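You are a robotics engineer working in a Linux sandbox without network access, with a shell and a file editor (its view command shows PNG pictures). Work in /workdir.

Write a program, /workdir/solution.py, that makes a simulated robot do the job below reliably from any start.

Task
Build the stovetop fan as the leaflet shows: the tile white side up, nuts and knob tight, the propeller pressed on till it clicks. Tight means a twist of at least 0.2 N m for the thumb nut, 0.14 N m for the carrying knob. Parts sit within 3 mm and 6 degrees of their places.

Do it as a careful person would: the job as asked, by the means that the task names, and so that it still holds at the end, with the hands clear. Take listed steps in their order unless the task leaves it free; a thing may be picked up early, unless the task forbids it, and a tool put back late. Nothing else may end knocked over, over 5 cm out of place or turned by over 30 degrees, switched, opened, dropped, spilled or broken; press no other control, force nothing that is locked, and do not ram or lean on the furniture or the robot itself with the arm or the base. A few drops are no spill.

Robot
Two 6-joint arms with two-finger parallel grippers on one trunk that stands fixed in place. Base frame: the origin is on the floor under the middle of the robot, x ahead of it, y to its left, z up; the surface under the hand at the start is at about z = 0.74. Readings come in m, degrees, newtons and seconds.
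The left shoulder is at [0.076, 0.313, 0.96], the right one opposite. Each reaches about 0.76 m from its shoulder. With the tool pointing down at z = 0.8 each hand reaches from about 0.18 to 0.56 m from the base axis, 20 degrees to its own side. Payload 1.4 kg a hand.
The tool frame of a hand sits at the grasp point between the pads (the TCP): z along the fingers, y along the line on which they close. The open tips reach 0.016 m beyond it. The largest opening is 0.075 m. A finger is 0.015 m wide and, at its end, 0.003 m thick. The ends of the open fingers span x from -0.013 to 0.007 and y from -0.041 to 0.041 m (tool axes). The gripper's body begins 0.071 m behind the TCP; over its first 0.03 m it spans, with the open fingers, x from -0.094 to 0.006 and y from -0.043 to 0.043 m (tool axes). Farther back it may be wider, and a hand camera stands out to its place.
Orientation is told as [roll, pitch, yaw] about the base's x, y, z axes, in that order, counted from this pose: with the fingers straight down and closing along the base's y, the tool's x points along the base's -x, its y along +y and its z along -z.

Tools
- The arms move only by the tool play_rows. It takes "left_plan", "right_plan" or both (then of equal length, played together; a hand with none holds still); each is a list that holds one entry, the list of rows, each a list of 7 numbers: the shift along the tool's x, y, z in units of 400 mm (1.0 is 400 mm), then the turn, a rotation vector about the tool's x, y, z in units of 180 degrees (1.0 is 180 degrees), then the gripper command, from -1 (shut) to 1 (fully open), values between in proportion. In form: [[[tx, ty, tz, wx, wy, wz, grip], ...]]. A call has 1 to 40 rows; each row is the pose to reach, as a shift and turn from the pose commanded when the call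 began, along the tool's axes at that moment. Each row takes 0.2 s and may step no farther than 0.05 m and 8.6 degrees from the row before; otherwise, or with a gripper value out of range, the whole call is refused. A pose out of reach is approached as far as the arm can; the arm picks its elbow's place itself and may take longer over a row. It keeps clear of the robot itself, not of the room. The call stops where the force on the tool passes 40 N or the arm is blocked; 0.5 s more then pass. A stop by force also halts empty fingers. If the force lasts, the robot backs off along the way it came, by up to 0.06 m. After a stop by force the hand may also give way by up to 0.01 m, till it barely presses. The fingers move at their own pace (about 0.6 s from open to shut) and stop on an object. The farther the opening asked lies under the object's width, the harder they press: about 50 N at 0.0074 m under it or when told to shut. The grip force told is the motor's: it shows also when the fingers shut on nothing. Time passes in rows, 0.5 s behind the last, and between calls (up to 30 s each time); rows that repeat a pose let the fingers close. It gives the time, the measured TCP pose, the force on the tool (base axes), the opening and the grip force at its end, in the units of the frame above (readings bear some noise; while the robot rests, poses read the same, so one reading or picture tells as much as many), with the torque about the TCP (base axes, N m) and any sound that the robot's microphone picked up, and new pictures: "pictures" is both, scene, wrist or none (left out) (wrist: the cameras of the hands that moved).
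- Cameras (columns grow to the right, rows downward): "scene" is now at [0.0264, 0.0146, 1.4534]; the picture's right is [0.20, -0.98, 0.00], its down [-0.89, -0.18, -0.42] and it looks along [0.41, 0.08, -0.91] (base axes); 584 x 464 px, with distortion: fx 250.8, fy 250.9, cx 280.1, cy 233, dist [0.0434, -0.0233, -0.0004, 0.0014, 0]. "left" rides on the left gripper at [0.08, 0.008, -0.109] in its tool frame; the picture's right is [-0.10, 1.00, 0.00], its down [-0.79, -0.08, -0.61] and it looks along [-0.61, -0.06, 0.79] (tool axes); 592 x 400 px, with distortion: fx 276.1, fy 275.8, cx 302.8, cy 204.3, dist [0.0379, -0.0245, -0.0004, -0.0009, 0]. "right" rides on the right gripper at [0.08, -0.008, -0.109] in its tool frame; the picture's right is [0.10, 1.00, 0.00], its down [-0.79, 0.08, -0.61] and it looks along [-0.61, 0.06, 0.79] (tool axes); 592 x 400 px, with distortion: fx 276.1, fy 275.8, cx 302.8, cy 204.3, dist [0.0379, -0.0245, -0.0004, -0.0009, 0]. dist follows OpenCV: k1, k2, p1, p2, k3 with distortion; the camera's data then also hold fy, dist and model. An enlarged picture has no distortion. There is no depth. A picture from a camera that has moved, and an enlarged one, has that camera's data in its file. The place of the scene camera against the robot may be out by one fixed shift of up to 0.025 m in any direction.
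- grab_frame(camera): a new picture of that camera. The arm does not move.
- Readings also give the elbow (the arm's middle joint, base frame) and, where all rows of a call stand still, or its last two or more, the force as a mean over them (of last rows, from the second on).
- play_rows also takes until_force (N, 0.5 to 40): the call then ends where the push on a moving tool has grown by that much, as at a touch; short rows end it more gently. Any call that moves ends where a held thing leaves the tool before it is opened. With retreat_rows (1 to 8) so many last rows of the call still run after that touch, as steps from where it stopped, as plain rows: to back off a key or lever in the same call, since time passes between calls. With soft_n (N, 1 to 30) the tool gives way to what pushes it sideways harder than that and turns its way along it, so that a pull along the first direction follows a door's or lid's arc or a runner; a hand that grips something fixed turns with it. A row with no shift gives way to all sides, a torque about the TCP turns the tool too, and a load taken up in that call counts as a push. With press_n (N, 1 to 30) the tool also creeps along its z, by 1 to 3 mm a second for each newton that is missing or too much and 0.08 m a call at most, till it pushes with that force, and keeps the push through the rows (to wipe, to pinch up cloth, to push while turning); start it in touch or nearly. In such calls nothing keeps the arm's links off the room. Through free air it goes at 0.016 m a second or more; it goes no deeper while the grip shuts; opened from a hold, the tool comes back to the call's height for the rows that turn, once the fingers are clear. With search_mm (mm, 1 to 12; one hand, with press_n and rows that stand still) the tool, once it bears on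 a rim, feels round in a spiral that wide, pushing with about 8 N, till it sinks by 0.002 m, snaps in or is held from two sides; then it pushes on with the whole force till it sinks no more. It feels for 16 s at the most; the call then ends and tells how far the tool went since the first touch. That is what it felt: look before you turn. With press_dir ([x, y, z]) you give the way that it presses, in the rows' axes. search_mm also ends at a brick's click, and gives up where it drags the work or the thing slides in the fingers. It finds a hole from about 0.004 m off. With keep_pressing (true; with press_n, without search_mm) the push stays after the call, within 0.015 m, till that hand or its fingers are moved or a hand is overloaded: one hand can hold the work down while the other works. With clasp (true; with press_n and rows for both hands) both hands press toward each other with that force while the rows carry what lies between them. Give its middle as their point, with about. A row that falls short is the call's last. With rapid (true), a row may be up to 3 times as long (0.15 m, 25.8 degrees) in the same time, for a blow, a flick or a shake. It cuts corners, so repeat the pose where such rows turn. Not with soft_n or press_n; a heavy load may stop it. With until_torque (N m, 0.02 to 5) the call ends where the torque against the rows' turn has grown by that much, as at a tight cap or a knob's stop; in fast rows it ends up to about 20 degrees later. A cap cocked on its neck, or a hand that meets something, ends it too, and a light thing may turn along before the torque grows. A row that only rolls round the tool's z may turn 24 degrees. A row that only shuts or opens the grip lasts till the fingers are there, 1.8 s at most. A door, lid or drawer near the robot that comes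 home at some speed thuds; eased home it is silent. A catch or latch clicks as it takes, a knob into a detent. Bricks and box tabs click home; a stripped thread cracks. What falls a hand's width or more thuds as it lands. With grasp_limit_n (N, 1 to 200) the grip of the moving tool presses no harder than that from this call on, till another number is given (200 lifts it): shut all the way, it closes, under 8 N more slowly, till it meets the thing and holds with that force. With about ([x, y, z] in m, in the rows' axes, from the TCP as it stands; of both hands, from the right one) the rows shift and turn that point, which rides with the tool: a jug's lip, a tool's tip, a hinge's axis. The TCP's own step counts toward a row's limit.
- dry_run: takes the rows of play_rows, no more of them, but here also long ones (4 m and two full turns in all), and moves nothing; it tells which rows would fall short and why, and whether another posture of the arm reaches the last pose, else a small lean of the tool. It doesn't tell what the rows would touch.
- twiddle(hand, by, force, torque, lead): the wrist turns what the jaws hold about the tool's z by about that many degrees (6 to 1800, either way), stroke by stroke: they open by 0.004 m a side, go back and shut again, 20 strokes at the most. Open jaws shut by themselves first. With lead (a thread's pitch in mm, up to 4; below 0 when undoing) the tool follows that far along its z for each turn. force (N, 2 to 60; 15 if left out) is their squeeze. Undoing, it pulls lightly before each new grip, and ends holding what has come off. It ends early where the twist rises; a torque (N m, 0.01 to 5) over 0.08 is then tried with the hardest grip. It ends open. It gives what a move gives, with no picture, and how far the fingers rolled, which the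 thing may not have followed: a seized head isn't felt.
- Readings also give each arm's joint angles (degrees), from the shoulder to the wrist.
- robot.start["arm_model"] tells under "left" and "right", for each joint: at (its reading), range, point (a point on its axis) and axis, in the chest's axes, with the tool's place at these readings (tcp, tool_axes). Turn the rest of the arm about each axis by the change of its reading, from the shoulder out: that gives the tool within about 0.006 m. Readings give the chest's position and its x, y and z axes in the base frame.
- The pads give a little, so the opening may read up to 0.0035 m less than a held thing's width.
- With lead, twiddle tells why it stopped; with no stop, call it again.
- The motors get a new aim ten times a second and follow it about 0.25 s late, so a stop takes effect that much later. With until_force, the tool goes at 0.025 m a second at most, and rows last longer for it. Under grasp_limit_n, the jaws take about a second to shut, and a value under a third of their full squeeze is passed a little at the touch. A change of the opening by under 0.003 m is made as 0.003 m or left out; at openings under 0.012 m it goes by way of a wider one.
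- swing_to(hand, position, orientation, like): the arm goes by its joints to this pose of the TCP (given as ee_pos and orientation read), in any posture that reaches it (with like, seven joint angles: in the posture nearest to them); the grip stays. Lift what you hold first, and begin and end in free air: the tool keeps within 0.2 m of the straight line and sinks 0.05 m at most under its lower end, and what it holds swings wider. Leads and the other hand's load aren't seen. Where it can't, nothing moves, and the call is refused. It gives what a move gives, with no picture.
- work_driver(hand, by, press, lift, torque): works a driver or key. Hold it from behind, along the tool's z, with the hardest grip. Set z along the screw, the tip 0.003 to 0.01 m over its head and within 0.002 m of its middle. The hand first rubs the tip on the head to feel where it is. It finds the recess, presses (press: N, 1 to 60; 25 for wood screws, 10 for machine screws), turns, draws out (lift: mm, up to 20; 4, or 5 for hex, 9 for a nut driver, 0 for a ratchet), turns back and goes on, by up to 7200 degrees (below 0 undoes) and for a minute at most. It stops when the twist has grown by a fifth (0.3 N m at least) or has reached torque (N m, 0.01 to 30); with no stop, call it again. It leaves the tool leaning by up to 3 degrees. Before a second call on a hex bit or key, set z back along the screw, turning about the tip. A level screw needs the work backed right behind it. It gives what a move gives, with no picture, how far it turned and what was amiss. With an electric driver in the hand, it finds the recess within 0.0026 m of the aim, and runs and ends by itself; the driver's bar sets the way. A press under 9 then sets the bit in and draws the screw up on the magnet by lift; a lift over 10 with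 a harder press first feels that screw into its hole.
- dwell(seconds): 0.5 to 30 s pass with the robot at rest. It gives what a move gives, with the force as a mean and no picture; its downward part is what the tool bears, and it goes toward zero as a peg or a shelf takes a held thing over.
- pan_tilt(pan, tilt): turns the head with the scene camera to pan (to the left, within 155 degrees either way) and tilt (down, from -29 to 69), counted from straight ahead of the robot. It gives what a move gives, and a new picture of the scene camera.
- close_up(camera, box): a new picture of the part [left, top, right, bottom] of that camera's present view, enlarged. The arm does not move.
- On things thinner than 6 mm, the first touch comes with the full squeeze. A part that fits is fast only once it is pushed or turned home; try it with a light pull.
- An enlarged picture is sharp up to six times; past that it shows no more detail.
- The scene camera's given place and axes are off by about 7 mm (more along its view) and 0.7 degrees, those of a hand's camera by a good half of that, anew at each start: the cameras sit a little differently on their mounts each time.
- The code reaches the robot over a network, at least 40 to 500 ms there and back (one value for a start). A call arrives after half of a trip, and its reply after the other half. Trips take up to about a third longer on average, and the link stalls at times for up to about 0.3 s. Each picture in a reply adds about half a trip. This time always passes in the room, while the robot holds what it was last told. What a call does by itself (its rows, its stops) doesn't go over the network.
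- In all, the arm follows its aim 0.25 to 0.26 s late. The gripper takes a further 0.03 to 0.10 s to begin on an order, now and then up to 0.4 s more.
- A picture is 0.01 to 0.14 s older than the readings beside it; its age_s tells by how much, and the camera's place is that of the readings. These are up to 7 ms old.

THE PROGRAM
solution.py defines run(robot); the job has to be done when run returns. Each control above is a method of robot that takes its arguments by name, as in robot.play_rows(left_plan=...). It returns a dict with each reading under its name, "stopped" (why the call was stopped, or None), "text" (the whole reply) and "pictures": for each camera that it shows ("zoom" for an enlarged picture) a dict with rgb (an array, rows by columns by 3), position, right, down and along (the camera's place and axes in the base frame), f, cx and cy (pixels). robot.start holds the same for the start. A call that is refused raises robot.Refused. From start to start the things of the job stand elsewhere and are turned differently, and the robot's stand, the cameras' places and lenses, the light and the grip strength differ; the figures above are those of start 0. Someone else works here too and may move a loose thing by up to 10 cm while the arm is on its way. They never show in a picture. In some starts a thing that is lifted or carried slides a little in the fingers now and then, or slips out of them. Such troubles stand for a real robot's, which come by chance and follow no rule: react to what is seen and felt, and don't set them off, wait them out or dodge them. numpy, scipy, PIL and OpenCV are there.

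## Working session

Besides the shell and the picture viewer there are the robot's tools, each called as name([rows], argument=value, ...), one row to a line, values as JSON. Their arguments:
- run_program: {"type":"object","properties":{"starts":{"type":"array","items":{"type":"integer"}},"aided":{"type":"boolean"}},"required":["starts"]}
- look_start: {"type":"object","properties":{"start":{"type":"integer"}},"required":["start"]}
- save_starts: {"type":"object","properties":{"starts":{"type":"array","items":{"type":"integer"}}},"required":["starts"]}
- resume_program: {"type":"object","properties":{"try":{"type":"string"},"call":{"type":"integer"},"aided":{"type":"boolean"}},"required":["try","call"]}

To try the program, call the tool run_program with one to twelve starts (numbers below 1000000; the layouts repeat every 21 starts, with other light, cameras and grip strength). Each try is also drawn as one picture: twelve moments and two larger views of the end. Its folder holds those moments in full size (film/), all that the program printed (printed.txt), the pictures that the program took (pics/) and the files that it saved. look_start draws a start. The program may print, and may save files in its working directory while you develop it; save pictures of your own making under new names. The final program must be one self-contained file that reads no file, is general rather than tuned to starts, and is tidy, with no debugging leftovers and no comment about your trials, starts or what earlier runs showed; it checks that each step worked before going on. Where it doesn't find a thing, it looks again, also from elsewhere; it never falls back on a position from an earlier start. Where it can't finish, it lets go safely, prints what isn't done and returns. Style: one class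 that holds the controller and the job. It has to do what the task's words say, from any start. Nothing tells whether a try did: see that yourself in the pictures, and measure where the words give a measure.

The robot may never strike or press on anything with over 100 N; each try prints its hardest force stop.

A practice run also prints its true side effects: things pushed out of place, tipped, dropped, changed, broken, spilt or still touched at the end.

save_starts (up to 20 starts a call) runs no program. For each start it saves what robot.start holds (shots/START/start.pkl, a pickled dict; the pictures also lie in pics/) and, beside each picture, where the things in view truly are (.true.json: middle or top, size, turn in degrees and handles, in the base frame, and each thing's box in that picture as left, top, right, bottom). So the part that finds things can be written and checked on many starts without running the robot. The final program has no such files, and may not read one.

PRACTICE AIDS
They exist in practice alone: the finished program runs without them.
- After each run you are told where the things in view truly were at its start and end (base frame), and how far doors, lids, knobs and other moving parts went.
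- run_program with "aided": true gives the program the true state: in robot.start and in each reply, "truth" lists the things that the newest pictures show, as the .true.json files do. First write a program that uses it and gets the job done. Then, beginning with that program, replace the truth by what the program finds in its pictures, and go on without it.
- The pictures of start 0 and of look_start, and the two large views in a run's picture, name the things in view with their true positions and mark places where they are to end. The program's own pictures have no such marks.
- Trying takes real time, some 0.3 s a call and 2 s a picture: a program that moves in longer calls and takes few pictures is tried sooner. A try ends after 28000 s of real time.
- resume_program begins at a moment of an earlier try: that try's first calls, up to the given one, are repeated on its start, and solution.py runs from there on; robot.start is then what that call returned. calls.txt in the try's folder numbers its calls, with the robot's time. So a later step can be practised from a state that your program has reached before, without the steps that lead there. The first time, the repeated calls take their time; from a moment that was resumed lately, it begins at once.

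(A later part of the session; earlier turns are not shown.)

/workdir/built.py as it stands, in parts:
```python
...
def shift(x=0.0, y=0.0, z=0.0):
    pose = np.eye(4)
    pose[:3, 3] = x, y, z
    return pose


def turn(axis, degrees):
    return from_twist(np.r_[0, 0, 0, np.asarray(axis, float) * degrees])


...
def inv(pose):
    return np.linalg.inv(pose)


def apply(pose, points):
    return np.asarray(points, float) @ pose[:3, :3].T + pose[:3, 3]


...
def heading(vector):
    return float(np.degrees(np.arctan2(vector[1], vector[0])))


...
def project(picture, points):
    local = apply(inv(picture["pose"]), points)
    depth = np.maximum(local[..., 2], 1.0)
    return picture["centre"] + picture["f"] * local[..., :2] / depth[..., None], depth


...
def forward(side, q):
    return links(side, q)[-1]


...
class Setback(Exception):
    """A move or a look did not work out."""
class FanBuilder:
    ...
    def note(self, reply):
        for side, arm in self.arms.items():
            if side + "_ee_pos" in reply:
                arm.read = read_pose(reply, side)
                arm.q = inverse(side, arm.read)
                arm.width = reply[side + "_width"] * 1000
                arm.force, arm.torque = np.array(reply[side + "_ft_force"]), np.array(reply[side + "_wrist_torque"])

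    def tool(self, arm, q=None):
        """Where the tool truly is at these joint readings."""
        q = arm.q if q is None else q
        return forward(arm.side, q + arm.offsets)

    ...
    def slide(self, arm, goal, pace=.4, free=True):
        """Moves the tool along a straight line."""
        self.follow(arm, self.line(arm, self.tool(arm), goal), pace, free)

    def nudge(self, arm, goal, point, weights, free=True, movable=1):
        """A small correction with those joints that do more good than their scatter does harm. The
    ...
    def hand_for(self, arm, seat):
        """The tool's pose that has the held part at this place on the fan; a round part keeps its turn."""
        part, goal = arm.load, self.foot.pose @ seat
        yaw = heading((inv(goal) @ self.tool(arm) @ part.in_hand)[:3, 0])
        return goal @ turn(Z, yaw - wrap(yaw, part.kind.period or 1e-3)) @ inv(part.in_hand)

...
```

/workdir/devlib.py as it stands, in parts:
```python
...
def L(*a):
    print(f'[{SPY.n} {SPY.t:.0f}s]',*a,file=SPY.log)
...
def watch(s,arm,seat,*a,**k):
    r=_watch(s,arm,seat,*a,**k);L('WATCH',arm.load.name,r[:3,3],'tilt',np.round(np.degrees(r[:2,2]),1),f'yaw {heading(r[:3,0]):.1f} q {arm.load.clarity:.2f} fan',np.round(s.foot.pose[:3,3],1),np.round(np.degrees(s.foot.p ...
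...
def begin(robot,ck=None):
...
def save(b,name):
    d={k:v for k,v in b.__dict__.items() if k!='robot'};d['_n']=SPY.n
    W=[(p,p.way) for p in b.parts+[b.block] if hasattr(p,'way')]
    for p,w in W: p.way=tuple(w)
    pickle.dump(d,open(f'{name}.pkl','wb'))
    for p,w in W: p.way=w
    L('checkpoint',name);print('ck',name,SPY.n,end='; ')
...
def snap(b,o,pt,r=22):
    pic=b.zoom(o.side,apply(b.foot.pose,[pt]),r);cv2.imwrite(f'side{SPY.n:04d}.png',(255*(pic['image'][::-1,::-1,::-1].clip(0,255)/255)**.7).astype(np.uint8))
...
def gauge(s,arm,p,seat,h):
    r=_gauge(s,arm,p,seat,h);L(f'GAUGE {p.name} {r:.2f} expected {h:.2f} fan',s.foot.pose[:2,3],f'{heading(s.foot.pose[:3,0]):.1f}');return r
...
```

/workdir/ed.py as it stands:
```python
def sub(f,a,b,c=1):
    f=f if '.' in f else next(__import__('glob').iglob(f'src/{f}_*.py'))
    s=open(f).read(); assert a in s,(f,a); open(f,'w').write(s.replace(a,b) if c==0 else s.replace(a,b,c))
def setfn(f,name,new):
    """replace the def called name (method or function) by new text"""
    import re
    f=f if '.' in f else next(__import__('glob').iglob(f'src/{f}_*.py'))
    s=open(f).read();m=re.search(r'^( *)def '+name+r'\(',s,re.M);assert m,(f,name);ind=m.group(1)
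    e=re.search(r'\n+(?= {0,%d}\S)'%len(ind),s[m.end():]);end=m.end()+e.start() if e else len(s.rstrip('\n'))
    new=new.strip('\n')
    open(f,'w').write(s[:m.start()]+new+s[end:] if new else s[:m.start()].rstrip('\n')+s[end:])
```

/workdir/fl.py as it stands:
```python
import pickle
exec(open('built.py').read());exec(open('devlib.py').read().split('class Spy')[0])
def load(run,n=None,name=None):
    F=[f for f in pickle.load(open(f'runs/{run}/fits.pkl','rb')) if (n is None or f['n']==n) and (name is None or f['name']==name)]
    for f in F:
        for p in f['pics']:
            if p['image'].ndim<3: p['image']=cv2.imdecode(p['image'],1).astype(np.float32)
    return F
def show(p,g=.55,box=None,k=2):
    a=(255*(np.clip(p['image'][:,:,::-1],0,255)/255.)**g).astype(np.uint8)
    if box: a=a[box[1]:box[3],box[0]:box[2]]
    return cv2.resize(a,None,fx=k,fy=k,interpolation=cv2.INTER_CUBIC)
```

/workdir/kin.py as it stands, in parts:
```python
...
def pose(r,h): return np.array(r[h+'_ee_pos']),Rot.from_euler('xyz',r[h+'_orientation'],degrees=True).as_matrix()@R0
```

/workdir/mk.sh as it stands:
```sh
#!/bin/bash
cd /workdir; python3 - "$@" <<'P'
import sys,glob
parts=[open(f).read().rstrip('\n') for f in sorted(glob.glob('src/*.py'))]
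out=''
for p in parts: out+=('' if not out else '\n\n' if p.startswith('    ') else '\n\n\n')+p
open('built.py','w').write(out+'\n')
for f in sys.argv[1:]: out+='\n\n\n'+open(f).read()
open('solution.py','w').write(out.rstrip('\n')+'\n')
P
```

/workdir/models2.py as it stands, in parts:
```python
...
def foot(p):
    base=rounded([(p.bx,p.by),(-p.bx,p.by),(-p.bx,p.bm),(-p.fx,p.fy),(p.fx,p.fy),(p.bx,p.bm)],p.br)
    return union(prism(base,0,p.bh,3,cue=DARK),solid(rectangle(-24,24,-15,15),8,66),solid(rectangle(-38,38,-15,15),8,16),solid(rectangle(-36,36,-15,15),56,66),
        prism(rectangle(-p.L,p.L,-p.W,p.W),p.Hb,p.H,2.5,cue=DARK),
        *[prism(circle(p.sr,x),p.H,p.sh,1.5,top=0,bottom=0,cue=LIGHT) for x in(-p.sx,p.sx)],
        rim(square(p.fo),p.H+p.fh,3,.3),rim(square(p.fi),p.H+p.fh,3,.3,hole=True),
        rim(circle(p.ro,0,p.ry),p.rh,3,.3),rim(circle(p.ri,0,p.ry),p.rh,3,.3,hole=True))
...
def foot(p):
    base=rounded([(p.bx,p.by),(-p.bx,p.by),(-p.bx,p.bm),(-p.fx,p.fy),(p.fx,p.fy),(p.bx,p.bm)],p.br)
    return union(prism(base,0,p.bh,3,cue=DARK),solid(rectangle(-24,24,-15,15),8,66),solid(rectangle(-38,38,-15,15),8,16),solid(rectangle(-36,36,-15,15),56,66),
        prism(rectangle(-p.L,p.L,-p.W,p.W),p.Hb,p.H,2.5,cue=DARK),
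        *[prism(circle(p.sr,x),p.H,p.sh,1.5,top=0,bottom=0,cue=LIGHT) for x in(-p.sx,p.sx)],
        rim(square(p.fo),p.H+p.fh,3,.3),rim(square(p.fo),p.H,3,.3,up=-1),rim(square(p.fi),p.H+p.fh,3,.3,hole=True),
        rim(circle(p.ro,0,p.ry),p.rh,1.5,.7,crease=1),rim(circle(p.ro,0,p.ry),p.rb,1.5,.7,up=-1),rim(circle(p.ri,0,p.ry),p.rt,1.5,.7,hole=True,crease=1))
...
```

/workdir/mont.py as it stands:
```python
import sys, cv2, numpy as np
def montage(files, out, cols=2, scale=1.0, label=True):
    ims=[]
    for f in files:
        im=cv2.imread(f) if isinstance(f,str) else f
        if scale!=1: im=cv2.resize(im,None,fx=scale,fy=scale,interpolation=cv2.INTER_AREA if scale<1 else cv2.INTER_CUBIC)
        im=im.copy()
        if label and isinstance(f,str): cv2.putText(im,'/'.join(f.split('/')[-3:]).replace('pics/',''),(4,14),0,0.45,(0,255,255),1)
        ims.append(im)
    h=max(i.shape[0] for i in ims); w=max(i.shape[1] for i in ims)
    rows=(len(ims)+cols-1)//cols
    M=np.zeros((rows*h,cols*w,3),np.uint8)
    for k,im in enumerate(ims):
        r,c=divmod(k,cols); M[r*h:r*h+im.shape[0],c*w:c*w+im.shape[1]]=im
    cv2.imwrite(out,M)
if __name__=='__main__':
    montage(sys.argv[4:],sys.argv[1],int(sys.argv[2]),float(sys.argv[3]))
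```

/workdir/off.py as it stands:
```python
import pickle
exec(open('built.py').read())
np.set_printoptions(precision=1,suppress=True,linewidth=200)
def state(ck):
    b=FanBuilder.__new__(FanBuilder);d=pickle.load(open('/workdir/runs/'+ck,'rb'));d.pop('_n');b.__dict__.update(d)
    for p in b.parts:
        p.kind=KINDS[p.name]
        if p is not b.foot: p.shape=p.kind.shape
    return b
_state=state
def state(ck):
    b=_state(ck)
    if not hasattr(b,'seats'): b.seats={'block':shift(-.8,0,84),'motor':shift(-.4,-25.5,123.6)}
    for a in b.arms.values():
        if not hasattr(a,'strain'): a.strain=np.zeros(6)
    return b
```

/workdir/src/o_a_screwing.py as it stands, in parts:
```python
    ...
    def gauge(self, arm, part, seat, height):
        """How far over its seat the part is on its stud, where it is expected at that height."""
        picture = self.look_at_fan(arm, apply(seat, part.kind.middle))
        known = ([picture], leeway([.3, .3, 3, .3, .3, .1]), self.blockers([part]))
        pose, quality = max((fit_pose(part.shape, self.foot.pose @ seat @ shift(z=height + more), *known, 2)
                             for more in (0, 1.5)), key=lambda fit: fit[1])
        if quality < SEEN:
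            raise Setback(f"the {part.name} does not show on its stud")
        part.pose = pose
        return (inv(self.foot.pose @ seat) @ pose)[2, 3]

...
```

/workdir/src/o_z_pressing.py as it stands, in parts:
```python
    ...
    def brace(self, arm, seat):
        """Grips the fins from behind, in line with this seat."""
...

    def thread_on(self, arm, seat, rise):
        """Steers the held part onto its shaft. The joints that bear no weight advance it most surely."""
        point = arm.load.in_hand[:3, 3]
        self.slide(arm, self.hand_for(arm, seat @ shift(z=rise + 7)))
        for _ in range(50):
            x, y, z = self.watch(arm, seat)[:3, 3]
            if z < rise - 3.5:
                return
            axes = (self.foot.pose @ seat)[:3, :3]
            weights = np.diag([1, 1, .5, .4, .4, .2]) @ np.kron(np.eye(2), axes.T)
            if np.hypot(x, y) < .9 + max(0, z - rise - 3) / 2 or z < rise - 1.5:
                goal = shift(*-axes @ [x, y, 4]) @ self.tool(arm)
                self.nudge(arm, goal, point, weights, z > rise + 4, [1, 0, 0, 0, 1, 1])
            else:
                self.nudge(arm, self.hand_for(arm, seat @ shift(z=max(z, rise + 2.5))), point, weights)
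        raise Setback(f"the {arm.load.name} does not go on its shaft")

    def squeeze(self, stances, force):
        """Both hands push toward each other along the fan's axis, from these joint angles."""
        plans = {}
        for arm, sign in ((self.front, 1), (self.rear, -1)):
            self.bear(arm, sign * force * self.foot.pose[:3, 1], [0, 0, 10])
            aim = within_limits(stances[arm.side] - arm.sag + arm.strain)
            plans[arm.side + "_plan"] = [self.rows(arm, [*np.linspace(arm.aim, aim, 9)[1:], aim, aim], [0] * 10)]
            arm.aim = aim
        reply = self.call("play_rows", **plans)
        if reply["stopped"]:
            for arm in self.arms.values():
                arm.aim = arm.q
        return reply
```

resume_program(try="057_start1", call=1554)

```text
start 1: the program ran to its end; ended at 2653 s after 11 calls; force stops 0; side effects: fan sink is still touched; fan wheel is still touched; picture: runs/058_start1/film.png
truly, at the start (base frame, m): fan foot middle [0.314, -0.025, 0.791], turned -60.0 degrees; round thermometer middle [0.57, -0.135, 0.747], turned -151.0 degrees; thermo tile middle [0.479, 0.093, 0.745], turned -38.0 degrees; finned block middle [0.587, 0.217, 0.79], turned -105.0 degrees; fan motor middle [0.453, -0.207, 0.755], turned -101.0 degrees; insulating spacer middle [0.545, 0.029, 0.745], turned 3.0 degrees; insulating spacer middle [0.477, 0.157, 0.745], turned 69.0 degrees; thumb nut middle [0.508, -0.279, 0.747], turned -176.0 degrees; thumb nut middle [0.381, -0.318, 0.747], turned 40.0 degrees; carrying knob middle [0.672, -0.027, 0.754], turned -23.0 degrees; propeller middle [0.539, -0.455, 0.755], turned 47.0 degrees
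truly, at the end (base frame, m): fan foot middle [0.298, 0.049, 0.792], turned -4.0 degrees; round thermometer middle [0.296, 0.009, 0.756], turned -99.0 degrees; finned block middle [0.299, 0.064, 0.874], turned -4.0 degrees; fan motor middle [0.296, 0.019, 0.882], turned -3.0 degrees; insulating spacer middle [0.24, 0.071, 0.819], turned -18.0 degrees; insulating spacer middle [0.36, 0.063, 0.819], turned 52.0 degrees; thumb nut middle [0.359, 0.064, 0.838], turned -176.0 degrees; thumb nut middle [0.24, 0.072, 0.838], turned 157.0 degrees; carrying knob middle [0.299, 0.067, 0.931], turned 40.0 degrees; propeller middle [0.294, -0.007, 0.882], turned 171.0 degrees
EXC Setback('the propeller does not show on its stud')
```

```bash
cd /workdir; grep -v "  fit" runs/058_start1/log.txt | cut -c1-230; python3 mont.py tmp/m.png 3 1  $(ls runs/058_start1/fits/*prop* | sed -n '1p;$p') runs/058_start1/film/11*
```

```text
[1556 0s] GAUGE propeller 9.99 expected 9.00 fan [294.3   63.23] -3.3
[1557 2644s] F 4 [ 0.  -0.7 -2. ] [ 0.8  2.8 -0.4] dq [ 0.36  0.08  0.04 -0.28 -0.07  0.08] [ 0.09  0.05  0.02 -0.41 -0.04  0.3 ] w 20.6 47.800000000000004
[1559 2644s] GAUGE propeller 9.70 expected 9.99 fan [294.27  63.13] -3.3
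[1560 2648s] F 8 [-0.4 -1.9 -0.9] [ 0.9  1.3 -1.5] dq [ 0.61  0.12 -0.05 -0.5  -0.27  0.19] [ 0.46  0.07  0.16 -1.07 -0.19  0.64] w 20.6 47.800000000000004
[1562 2648s] GAUGE propeller 6.35 expected 9.70 fan [292.64  61.3 ] -3.8
[1563 2652s] F 12 [-0.7 -3.5 -0.8] [-0.7  2.  -1.5] dq [ 0.84  0.1  -0.17 -0.61 -0.99  0.22] [ 1.09  0.06  0.22 -1.37 -0.28  0.78] w 20.6 47.800000000000004
[1565 2652s] Traceback (most recent call last):
  File "solution.py", line 1813, in run
    try: f(robot)
         ~^^^^^^^
  File "solution.py", line 1873, in run
    h=b.gauge(b.head,p,seat,h)
  File "solution.py", line 1847, in gauge
    r=_gauge(s,arm,p,seat,h);L(f'GAUGE {p.name} {r:.2f} expected {h:.2f} fan',s.foot.pose[:2,3],f'{heading(s.foot.pose[:3,0]):.1f}');return r
  File "solution.py", line 1543, in gauge
    raise Setback(f"the {part.name} does not show on its stud")
<run_path>.Setback: the propeller does not show on its stud
```

View /workdir/tmp/m.png

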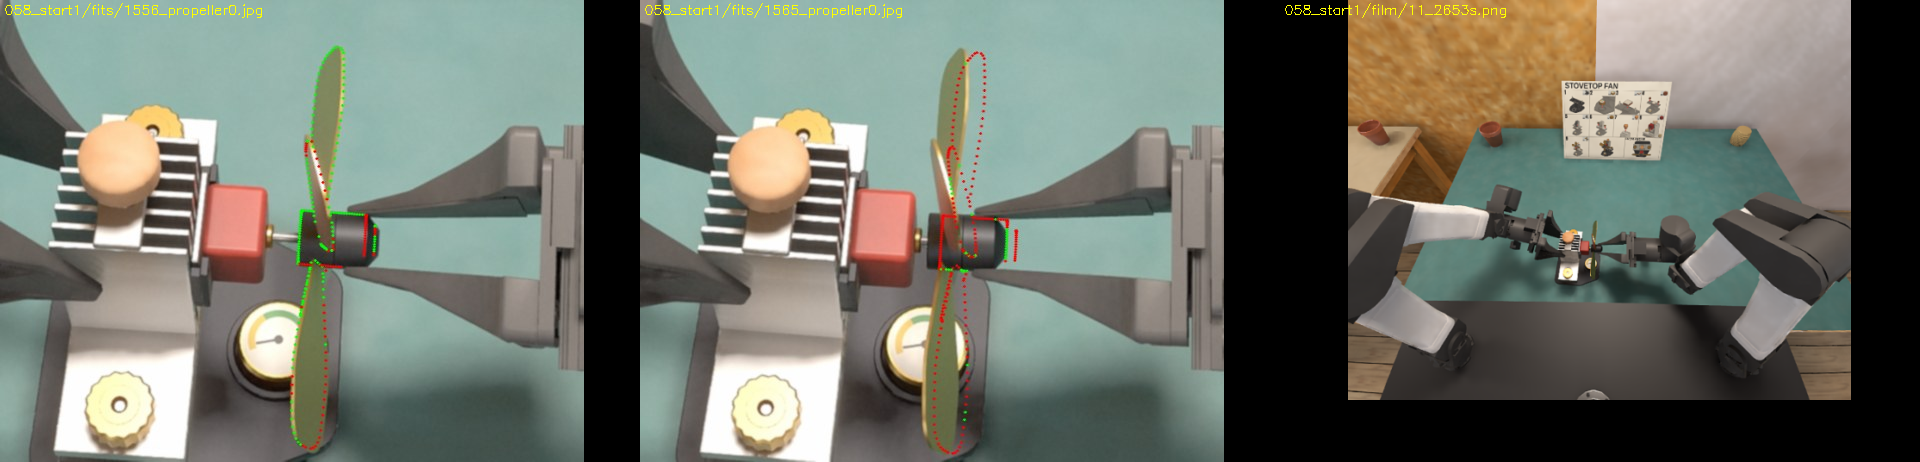

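```bash
cd /workdir; python3 - <<'E'
from ed import *
sub('src/o_a_screwing.py','for more in (0, 1.5)), key','for more in (0, 1.5, -1.5)), key')
setfn('src/o_z_pressing.py','thread_on','''
    def thread_on(self, arm, seat, rise):
        """Steers the held part onto its shaft, as far as it slides freely. The joints that bear no
        weight advance it most surely."""
        point, pushes = arm.load.in_hand[:3, 3], 0
        self.slide(arm, self.hand_for(arm, seat @ shift(z=rise + 7)))
        for _ in range(50):
            x, y, z = self.watch(arm, seat)[:3, 3]
            pushes += z < rise - 1.5
            if z < 3.5 or pushes > 5:
                return z
            axes = (self.foot.pose @ seat)[:3, :3]
            weights = np.diag([1, 1, .5, .4, .4, .2]) @ np.kron(np.eye(2), axes.T)
            if np.hypot(x, y) < .9 + max(0, z - rise - 3) / 2 or pushes:
                goal = shift(*-axes @ [x, y + .5 * bool(pushes), 4]) @ self.tool(arm)
                self.nudge(arm, goal, point, weights, z > rise + 4, [1, 0, 0, bool(pushes), 1, 1])
            else:
                self.nudge(arm, self.hand_for(arm, seat @ shift(z=max(z, rise + 2.5))), point, weights)
        raise Setback(f"the {arm.load.name} does not go on its shaft")
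''')
sub('src/o_z_pressing.py','sign * force * self.foot.pose[:3, 1], [0, 0, 10])','sign * force * self.foot.pose[:3, 1] - 2 * Z, [0, 0, 10])')
E
cat > dev_b.py <<'E'
@guarded
def run(robot):
    b=begin(robot,'056_start1/touch.pkl');b.note(robot.start)
    r=b.rear;f=b.front
    p=f.load;seat=b.seats['motor']@shift(0,-31.5,15)@turn(X,90)
    b.slide=lambda *a:None;h=b.thread_on(f,seat,11.8);del b.slide
    snap(b,r,[0,-62,138],25)
    seat=seat@turn(Z,heading((inv(b.foot.pose@seat)@b.tool(f)@p.in_hand)[:3,0]))
    b.foot.pose=r.fan;b.viewers.clear()
    b.brace(r,seat)
    save(b,'braced')
    b.foot.pose=b.head.fan;h=b.gauge(b.head,p,seat,h)
    st={s:a.q for s,a in b.arms.items()}
    for F in (4,8,12,16,20,24,28,32,36,40,44):
        rep=b.squeeze(st,F)
        L('F',F,f.force,r.force,'dq',f.q-st['right'],r.q-st['left'],'mm',*[(forward(s,a.q)-forward(s,st[s]))[:3,3] for s,a in b.arms.items()])
        try: h=b.gauge(b.head,p,seat,h)
        except Setback: L('lost')
        if rep['stopped'] or 'click' in rep['text']: break
    L(rep['text'])
    save(b,'pressed')
E
./mk.sh devlib.py dev_b.py
```

```text
(no output)
```

resume_program(try="056_start1", call=1513)

```text
start 1: the program ran to its end; ended at 2679 s after 62 calls; force stops 0; side effects: fan sink is still touched; fan wheel is still touched; picture: runs/059_start1/film.png
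truly, at the start (base frame, m): fan foot middle [0.314, -0.025, 0.791], turned -60.0 degrees; round thermometer middle [0.57, -0.135, 0.747], turned -151.0 degrees; thermo tile middle [0.479, 0.093, 0.745], turned -38.0 degrees; finned block middle [0.587, 0.217, 0.79], turned -105.0 degrees; fan motor middle [0.453, -0.207, 0.755], turned -101.0 degrees; insulating spacer middle [0.545, 0.029, 0.745], turned 3.0 degrees; insulating spacer middle [0.477, 0.157, 0.745], turned 69.0 degrees; thumb nut middle [0.508, -0.279, 0.747], turned -176.0 degrees; thumb nut middle [0.381, -0.318, 0.747], turned 40.0 degrees; carrying knob middle [0.672, -0.027, 0.754], turned -23.0 degrees; propeller middle [0.539, -0.455, 0.755], turned 47.0 degrees
truly, at the end (base frame, m): fan foot middle [0.295, 0.054, 0.792], turned -5.0 degrees; round thermometer middle [0.291, 0.015, 0.756], turned -101.0 degrees; finned block middle [0.297, 0.068, 0.875], turned -6.0 degrees; fan motor middle [0.293, 0.024, 0.879], turned -5.0 degrees; insulating spacer middle [0.238, 0.078, 0.82], turned -15.0 degrees; insulating spacer middle [0.357, 0.067, 0.82], turned 51.0 degrees; thumb nut middle [0.356, 0.067, 0.839], turned -177.0 degrees; thumb nut middle [0.237, 0.078, 0.839], turned -148.0 degrees; carrying knob middle [0.297, 0.07, 0.931], turned 39.0 degrees; propeller middle [0.291, 0.0, 0.879], turned -180.0 degrees
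ck braced 1540; ck pressed 1575;
```

```bash
cd /workdir; grep -v "  fit" runs/059_start1/log.txt | cut -c1-230; python3 mont.py tmp/m.png 3 1 runs/059_start1/side* $(ls runs/059_start1/fits/*prop* | sed -n '$p') runs/059_start1/film/11*
```

```text
[1518 0s] WATCH propeller [-0.17  0.11  9.05] tilt [-0.8  1.4] yaw 97.0 q 0.69 fan [294.6  61.6 741.8] [-0.5  0.1]
[1519 2600s]     mv r propeller d [ 1.4  0.   0.   0.   1.9 -1.6] err [-0.03 -0.1  -0.08  0.22 -0.04  0.29] mm [0.  0.1 0.1] F [ 0.9  1.  -1.8] sag [-0.1  0.2 -0.3  1.   0.1 -0.1]
[1524 2600s] WATCH propeller [ 0.72 -1.33  5.32] tilt [-1.  2.] yaw 97.7 q 0.70 fan [295.7  61.7 742.8] [0.2 0.3]
[1525 2606s]     mv r propeller d [ 1.3  0.   0.  -0.5  1.7  0. ] err [-0.22 -0.02  0.   -0.33 -0.14  0.02] mm [ 1.1 -0.5  1.3] F [ 1.8  1.1 -1.7] sag [-0.1  0.2 -0.3  1.   0.1 -0.1]
[1530 2606s] WATCH propeller [0.52 1.19 2.07] tilt [-1.7  1.2] yaw 99.8 q 0.70 fan [293.   60.4 741.7] [-1.  -0.3]
[1534 2622s]     mv l  d [ -68.3    3.3   27.   -30.8  -97.4 -140.5] err [ 0.28 -0.27  0.16 -1.38  1.43  1.28] mm [ 3.   0.8 -1.9] F [ 0.7 -0.7  0.1] sag [ 0.2  0.5  0.4 -0.9  0.6  0.6]
[1537 2627s]     mv l  d [  8.2  -0.3   3.4 -17.3   1.9  15.7] err [ 0.24  0.16  0.23 -0.79 -0.33  0.51] mm [-1.3 -1.6 -0.1] F [ 0.   0.4 -1.1] sag [ 0.2  0.5  0.4 -0.9  0.6  0.6]
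[1540 2630s] checkpoint braced
[1542 2630s] GAUGE propeller 3.03 expected 2.07 fan [294.06  63.15] -3.2
[1543 2635s] F 4 [ 0.1 -0.3 -1.7] [0.7 2.7 0.2] dq [ 0.18  0.    0.01  0.22 -0.09  0.08] [ 0.05 -0.01  0.09 -0.32 -0.06  0.22] mm [-0.1 -0.4  0.2] [-1.5  0.6 -0.8]
[1545 2635s] GAUGE propeller 3.01 expected 3.03 fan [293.93  63.14] -3.1
[1546 2639s] F 8 [ 1.6 -1.9 -2.4] [-0.2  2.2 -0.4] dq [ 0.59 -0.13 -0.11  0.34  0.21 -0.02] [ 0.13 -0.02  0.2  -0.81 -0.12  0.45] mm [ 0.  -1.   0.5] [-2.   2.3  0. ]
[1548 2639s] GAUGE propeller 1.73 expected 3.01 fan [293.87  62.87] -3.2
[1549 2643s] F 12 [ 0.1 -6.7 -2.7] [-1.5  6.6 -0.6] dq [ 0.72 -0.24 -0.19  0.28  0.09  0.09] [ 0.37  0.03  0.21 -1.12 -0.2   0.62] mm [-0.4 -2.3  0.8] [-2.5  3.3  1.2]
[1551 2643s] GAUGE propeller 0.32 expected 1.73 fan [293.19  62.09] -3.5
[1552 2648s] F 16 [-0.4 -9.9 -2.2] [ 1.5  9.3 -2.7] dq [ 0.77 -0.2  -0.25  0.26  0.04  0.1 ] [ 0.51  0.06  0.31 -1.72 -0.22  1.01] mm [-0.3 -3.2  1. ] [-2.7  3.7  1.3]
[1554 2648s] GAUGE propeller 0.18 expected 0.32 fan [293.1   61.85] -3.7
[1555 2652s] F 20 [ -0.8 -12.1  -2.4] [ 1.2 12.3 -1.3] dq [ 0.82 -0.2  -0.35  0.43 -0.11  0.15] [ 0.55  0.07  0.4  -2.3  -0.39  1.28] mm [ 0.1 -3.9  1.7] [-3.1  4.2  1.2]
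[1557 2652s] GAUGE propeller -0.11 expected 0.18 fan [290.47  62.25] -4.4
[1558 2656s] F 24 [ -0.3 -14.1  -2. ] [ 1.1 12.2 -3.8] dq [ 0.95 -0.26 -0.4   0.76 -0.15  0.24] [ 0.72  0.01  0.45 -2.65 -0.6   1.44] mm [-0.4 -5.1  2.6] [-4.   4.7  0.6]
[1560 2656s] GAUGE propeller -0.32 expected -0.11 fan [289.55  62.32] -4.5
[1561 2661s] F 28 [ -2.6 -17.8  -0.2] [ 2.6 17.3 -4.4] dq [ 0.95 -0.18 -0.49  0.77 -0.36  0.32] [ 0.88  0.08  0.46 -3.24 -0.61  1.87] mm [ 0.1 -6.2  3.1] [-4.3  5.1  0.6]
[1563 2661s] GAUGE propeller -0.67 expected -0.32 fan [289.52  62.18] -4.6
[1564 2665s] ODD play_rows {'heard': 'snap'}
[1564 2665s] F 32 [ -2.8 -21.4  -0.1] [ 2.8 20.  -4.3] dq [ 1.01 -0.38 -0.68  1.21 -0.6   0.26] [ 1.    0.16  0.72 -4.67 -0.7   2.9 ] mm [ 0.9 -7.4  3.7] [-4.6  5.9  1.2]
[1566 2665s] GAUGE propeller -1.07 expected -0.67 fan [289.44  61.95] -4.7
[1567 2669s] F 36 [ -3.4 -26.2   1.7] [ 2.5 21.2 -5.4] dq [ 1.18 -0.39 -0.71  1.26 -0.74  0.33] [ 0.94  0.25  0.55 -4.67 -0.92  2.64] mm [ 1.7 -7.7  4.4] [-5.8  6.7  1.2]
[1569 2669s] GAUGE propeller -1.00 expected -1.07 fan [289.11  62.45] -5.1
[1570 2674s] F 40 [ -4.4 -28.2   1.8] [ 2.7 21.8 -6.2] dq [ 1.19 -0.47 -0.88  1.61 -1.74  0.34] [ 0.98  0.07  0.18 -3.6  -0.9   1.55] mm [ 2.  -7.8  5.5] [-8.2  7.8  1.6]
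[1572 2674s] GAUGE propeller -1.17 expected -1.00 fan [287.12  63.73] -6.3
[1573 2678s] F 44 [ -3.5 -30.4  -0.7] [ 6.  30.4 -4.9] dq [ 1.32 -0.67 -1.1   2.32 -1.67  0.3 ] [ 1.12  0.28  0.25 -4.83 -0.53  3.12] mm [ 3.5 -8.6  5.1] [-8.2  8.5  1.3]
[1575 2678s] GAUGE propeller -1.23 expected -1.17 fan [286.4   64.19] -5.9
[1575 2678s] time: 2678.5
left_ee_pos: [0.3064, 0.0796, 0.8842]
left_orientation: [16.9, -70.2, -110.7]
left_ft_force: [6.0, 30.4, -4.9]
left_mean force: [4.93, 29.11, -5.26]
left_wrist_torque: [-0.42, 0.05, 0.49]
left_width: 0.0478
left_grasp_force: 58.2
left_joint angles: [17.2, 5.3, 0.0, 145.2, -6.4, 23.6, -57.6]
left_elbow: [0.102, 0.2869, 1.223]
right_ee_pos: [0.2765, -0.0122, 0.8951]
right_orientation: [-68.5, -71.6, 153.6]
right_ft_force: [-3.5, -30.4, -0.7]
right_mean force: [-3.11, -30.06, -0.66]
right_wrist_torque: [0.18, 0.05, -0.43]
right_width: 0.0207
right_grasp_force: 58.0
right_joint angles: [34.7, 16.0, 0.0, 163.5, -79.3, 41.0, -24.9]
right_elbow: [0.1359, -0.247, 1.2138]
left joints allow a turn about the tool's z of: [60.0, -190.0]
right joints allow a turn about the tool's z of: [120.0, -20.0]
chest position: [0.0001, 0.0001, 0.96]
chest axes: [[1.0, 0.0, -0.0001], [0.0, 1.0, -0.0001], [0.0001, 0.0001, 1.0]]
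head pan, tilt: [0.1, 55.0]
[1575 2678s] checkpoint pressed
```

View /workdir/tmp/m.png

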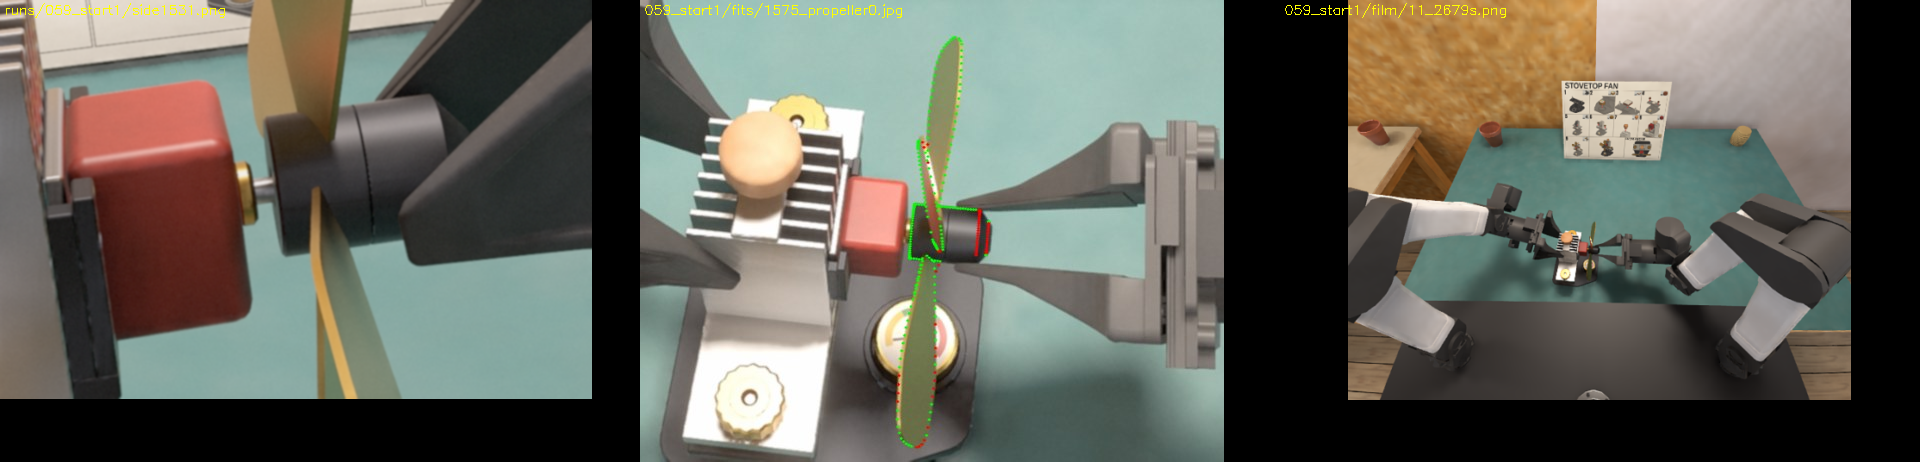

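```bash
cd /workdir
cat > t.py <<'E'
from off import *
import fl
F=fl.load('059_start1',None,'fan')
ims=[]
for f in F:
    if f['n']<1541: continue
    p=f['pics'][0];u=project(p,apply(f['pose'],[-60,0,100]))[0].astype(int)
    a=(255*(p['image'][max(u[1]-40,0):u[1]+40,u[0]-40:u[0]+40,::-1].clip(0,255)/255)**2.).astype(np.uint8)
    a=cv2.resize(a,(280,280),interpolation=cv2.INTER_CUBIC);cv2.putText(a,str(f['n']),(5,20),0,.6,(0,0,255),2);ims.append(a)
ims=ims[:15]+[ims[0]*0]*(15-len(ims))
cv2.imwrite('tmp/m.png',np.vstack([np.hstack(ims[i:i+5]) for i in (0,5,10)]))
E
python3 t.py; cat runs/059_start1/printed.txt | head; tail -3 runs/059_start1/calls.txt
```

```text
ck braced 1540; ck pressed 1575; 1573 2678.5 s play_rows
1574 2678.7 s close_up
1575 2679.2 s close_up
```

View /workdir/tmp/m.png

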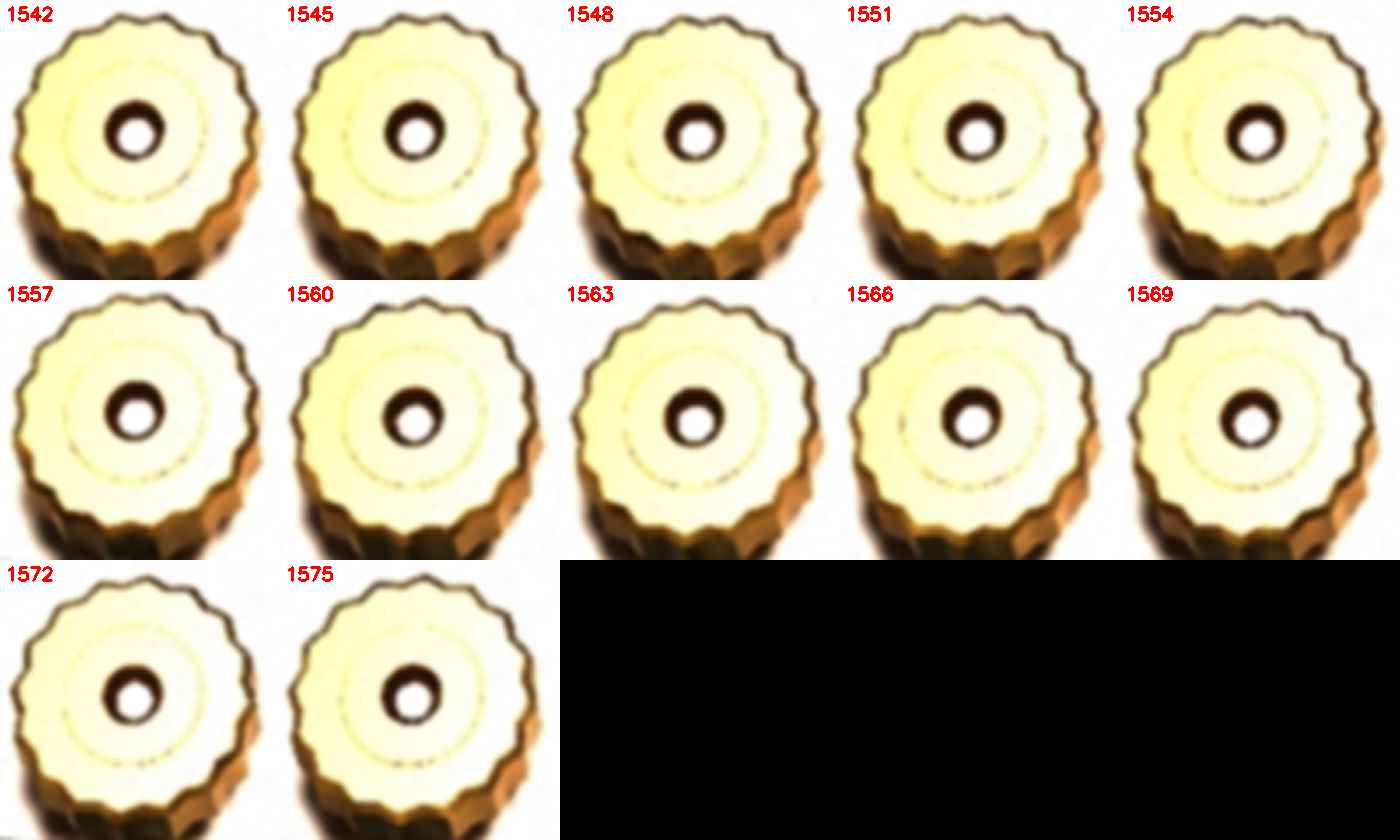

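```bash
cd /workdir; ls; wc -l src/*.py; cat mk.sh
```

```text
__pycache__
ba.py
ba2.py
ba3.py
ba_f.py
built.py
cal1.py
cal2.py
dev_a.py
dev_b.py
dev_c.py
dev_data.py
dev_nut.py
dev_servo.py
devlib.py
ed.py
feas.py
fl.py
kin.py
lg
mk.sh
mock.py
mock2.py
models2.py
models_cal.py
mont.py
off.py
pics
plot.py
runs
shots
site_eval.py
solution.py
src
src_v1
start0
t.py
t2.py
tmp
views.py
   86 src/a_geometry.py
  142 src/b_shapes.py
  107 src/c_parts.py
  221 src/d_vision.py
   75 src/e_arms.py
   90 src/f_gripper.py
  214 src/k_motion.py
  170 src/l_looking.py
  169 src/m_handling.py
  227 src/n_fitting.py
  109 src/o_a_screwing.py
   70 src/o_z_pressing.py
   32 src/p_job.py
 1712 total
#!/bin/bash
cd /workdir; python3 - "$@" <<'P'
import sys,glob
parts=[open(f).read().rstrip('\n') for f in sorted(glob.glob('src/*.py'))]
out=''
for p in parts: out+=('' if not out else '\n\n' if p.startswith('    ') else '\n\n\n')+p
open('built.py','w').write(out+'\n')
for f in sys.argv[1:]: out+='\n\n\n'+open(f).read()
open('solution.py','w').write(out.rstrip('\n')+'\n')
P
```

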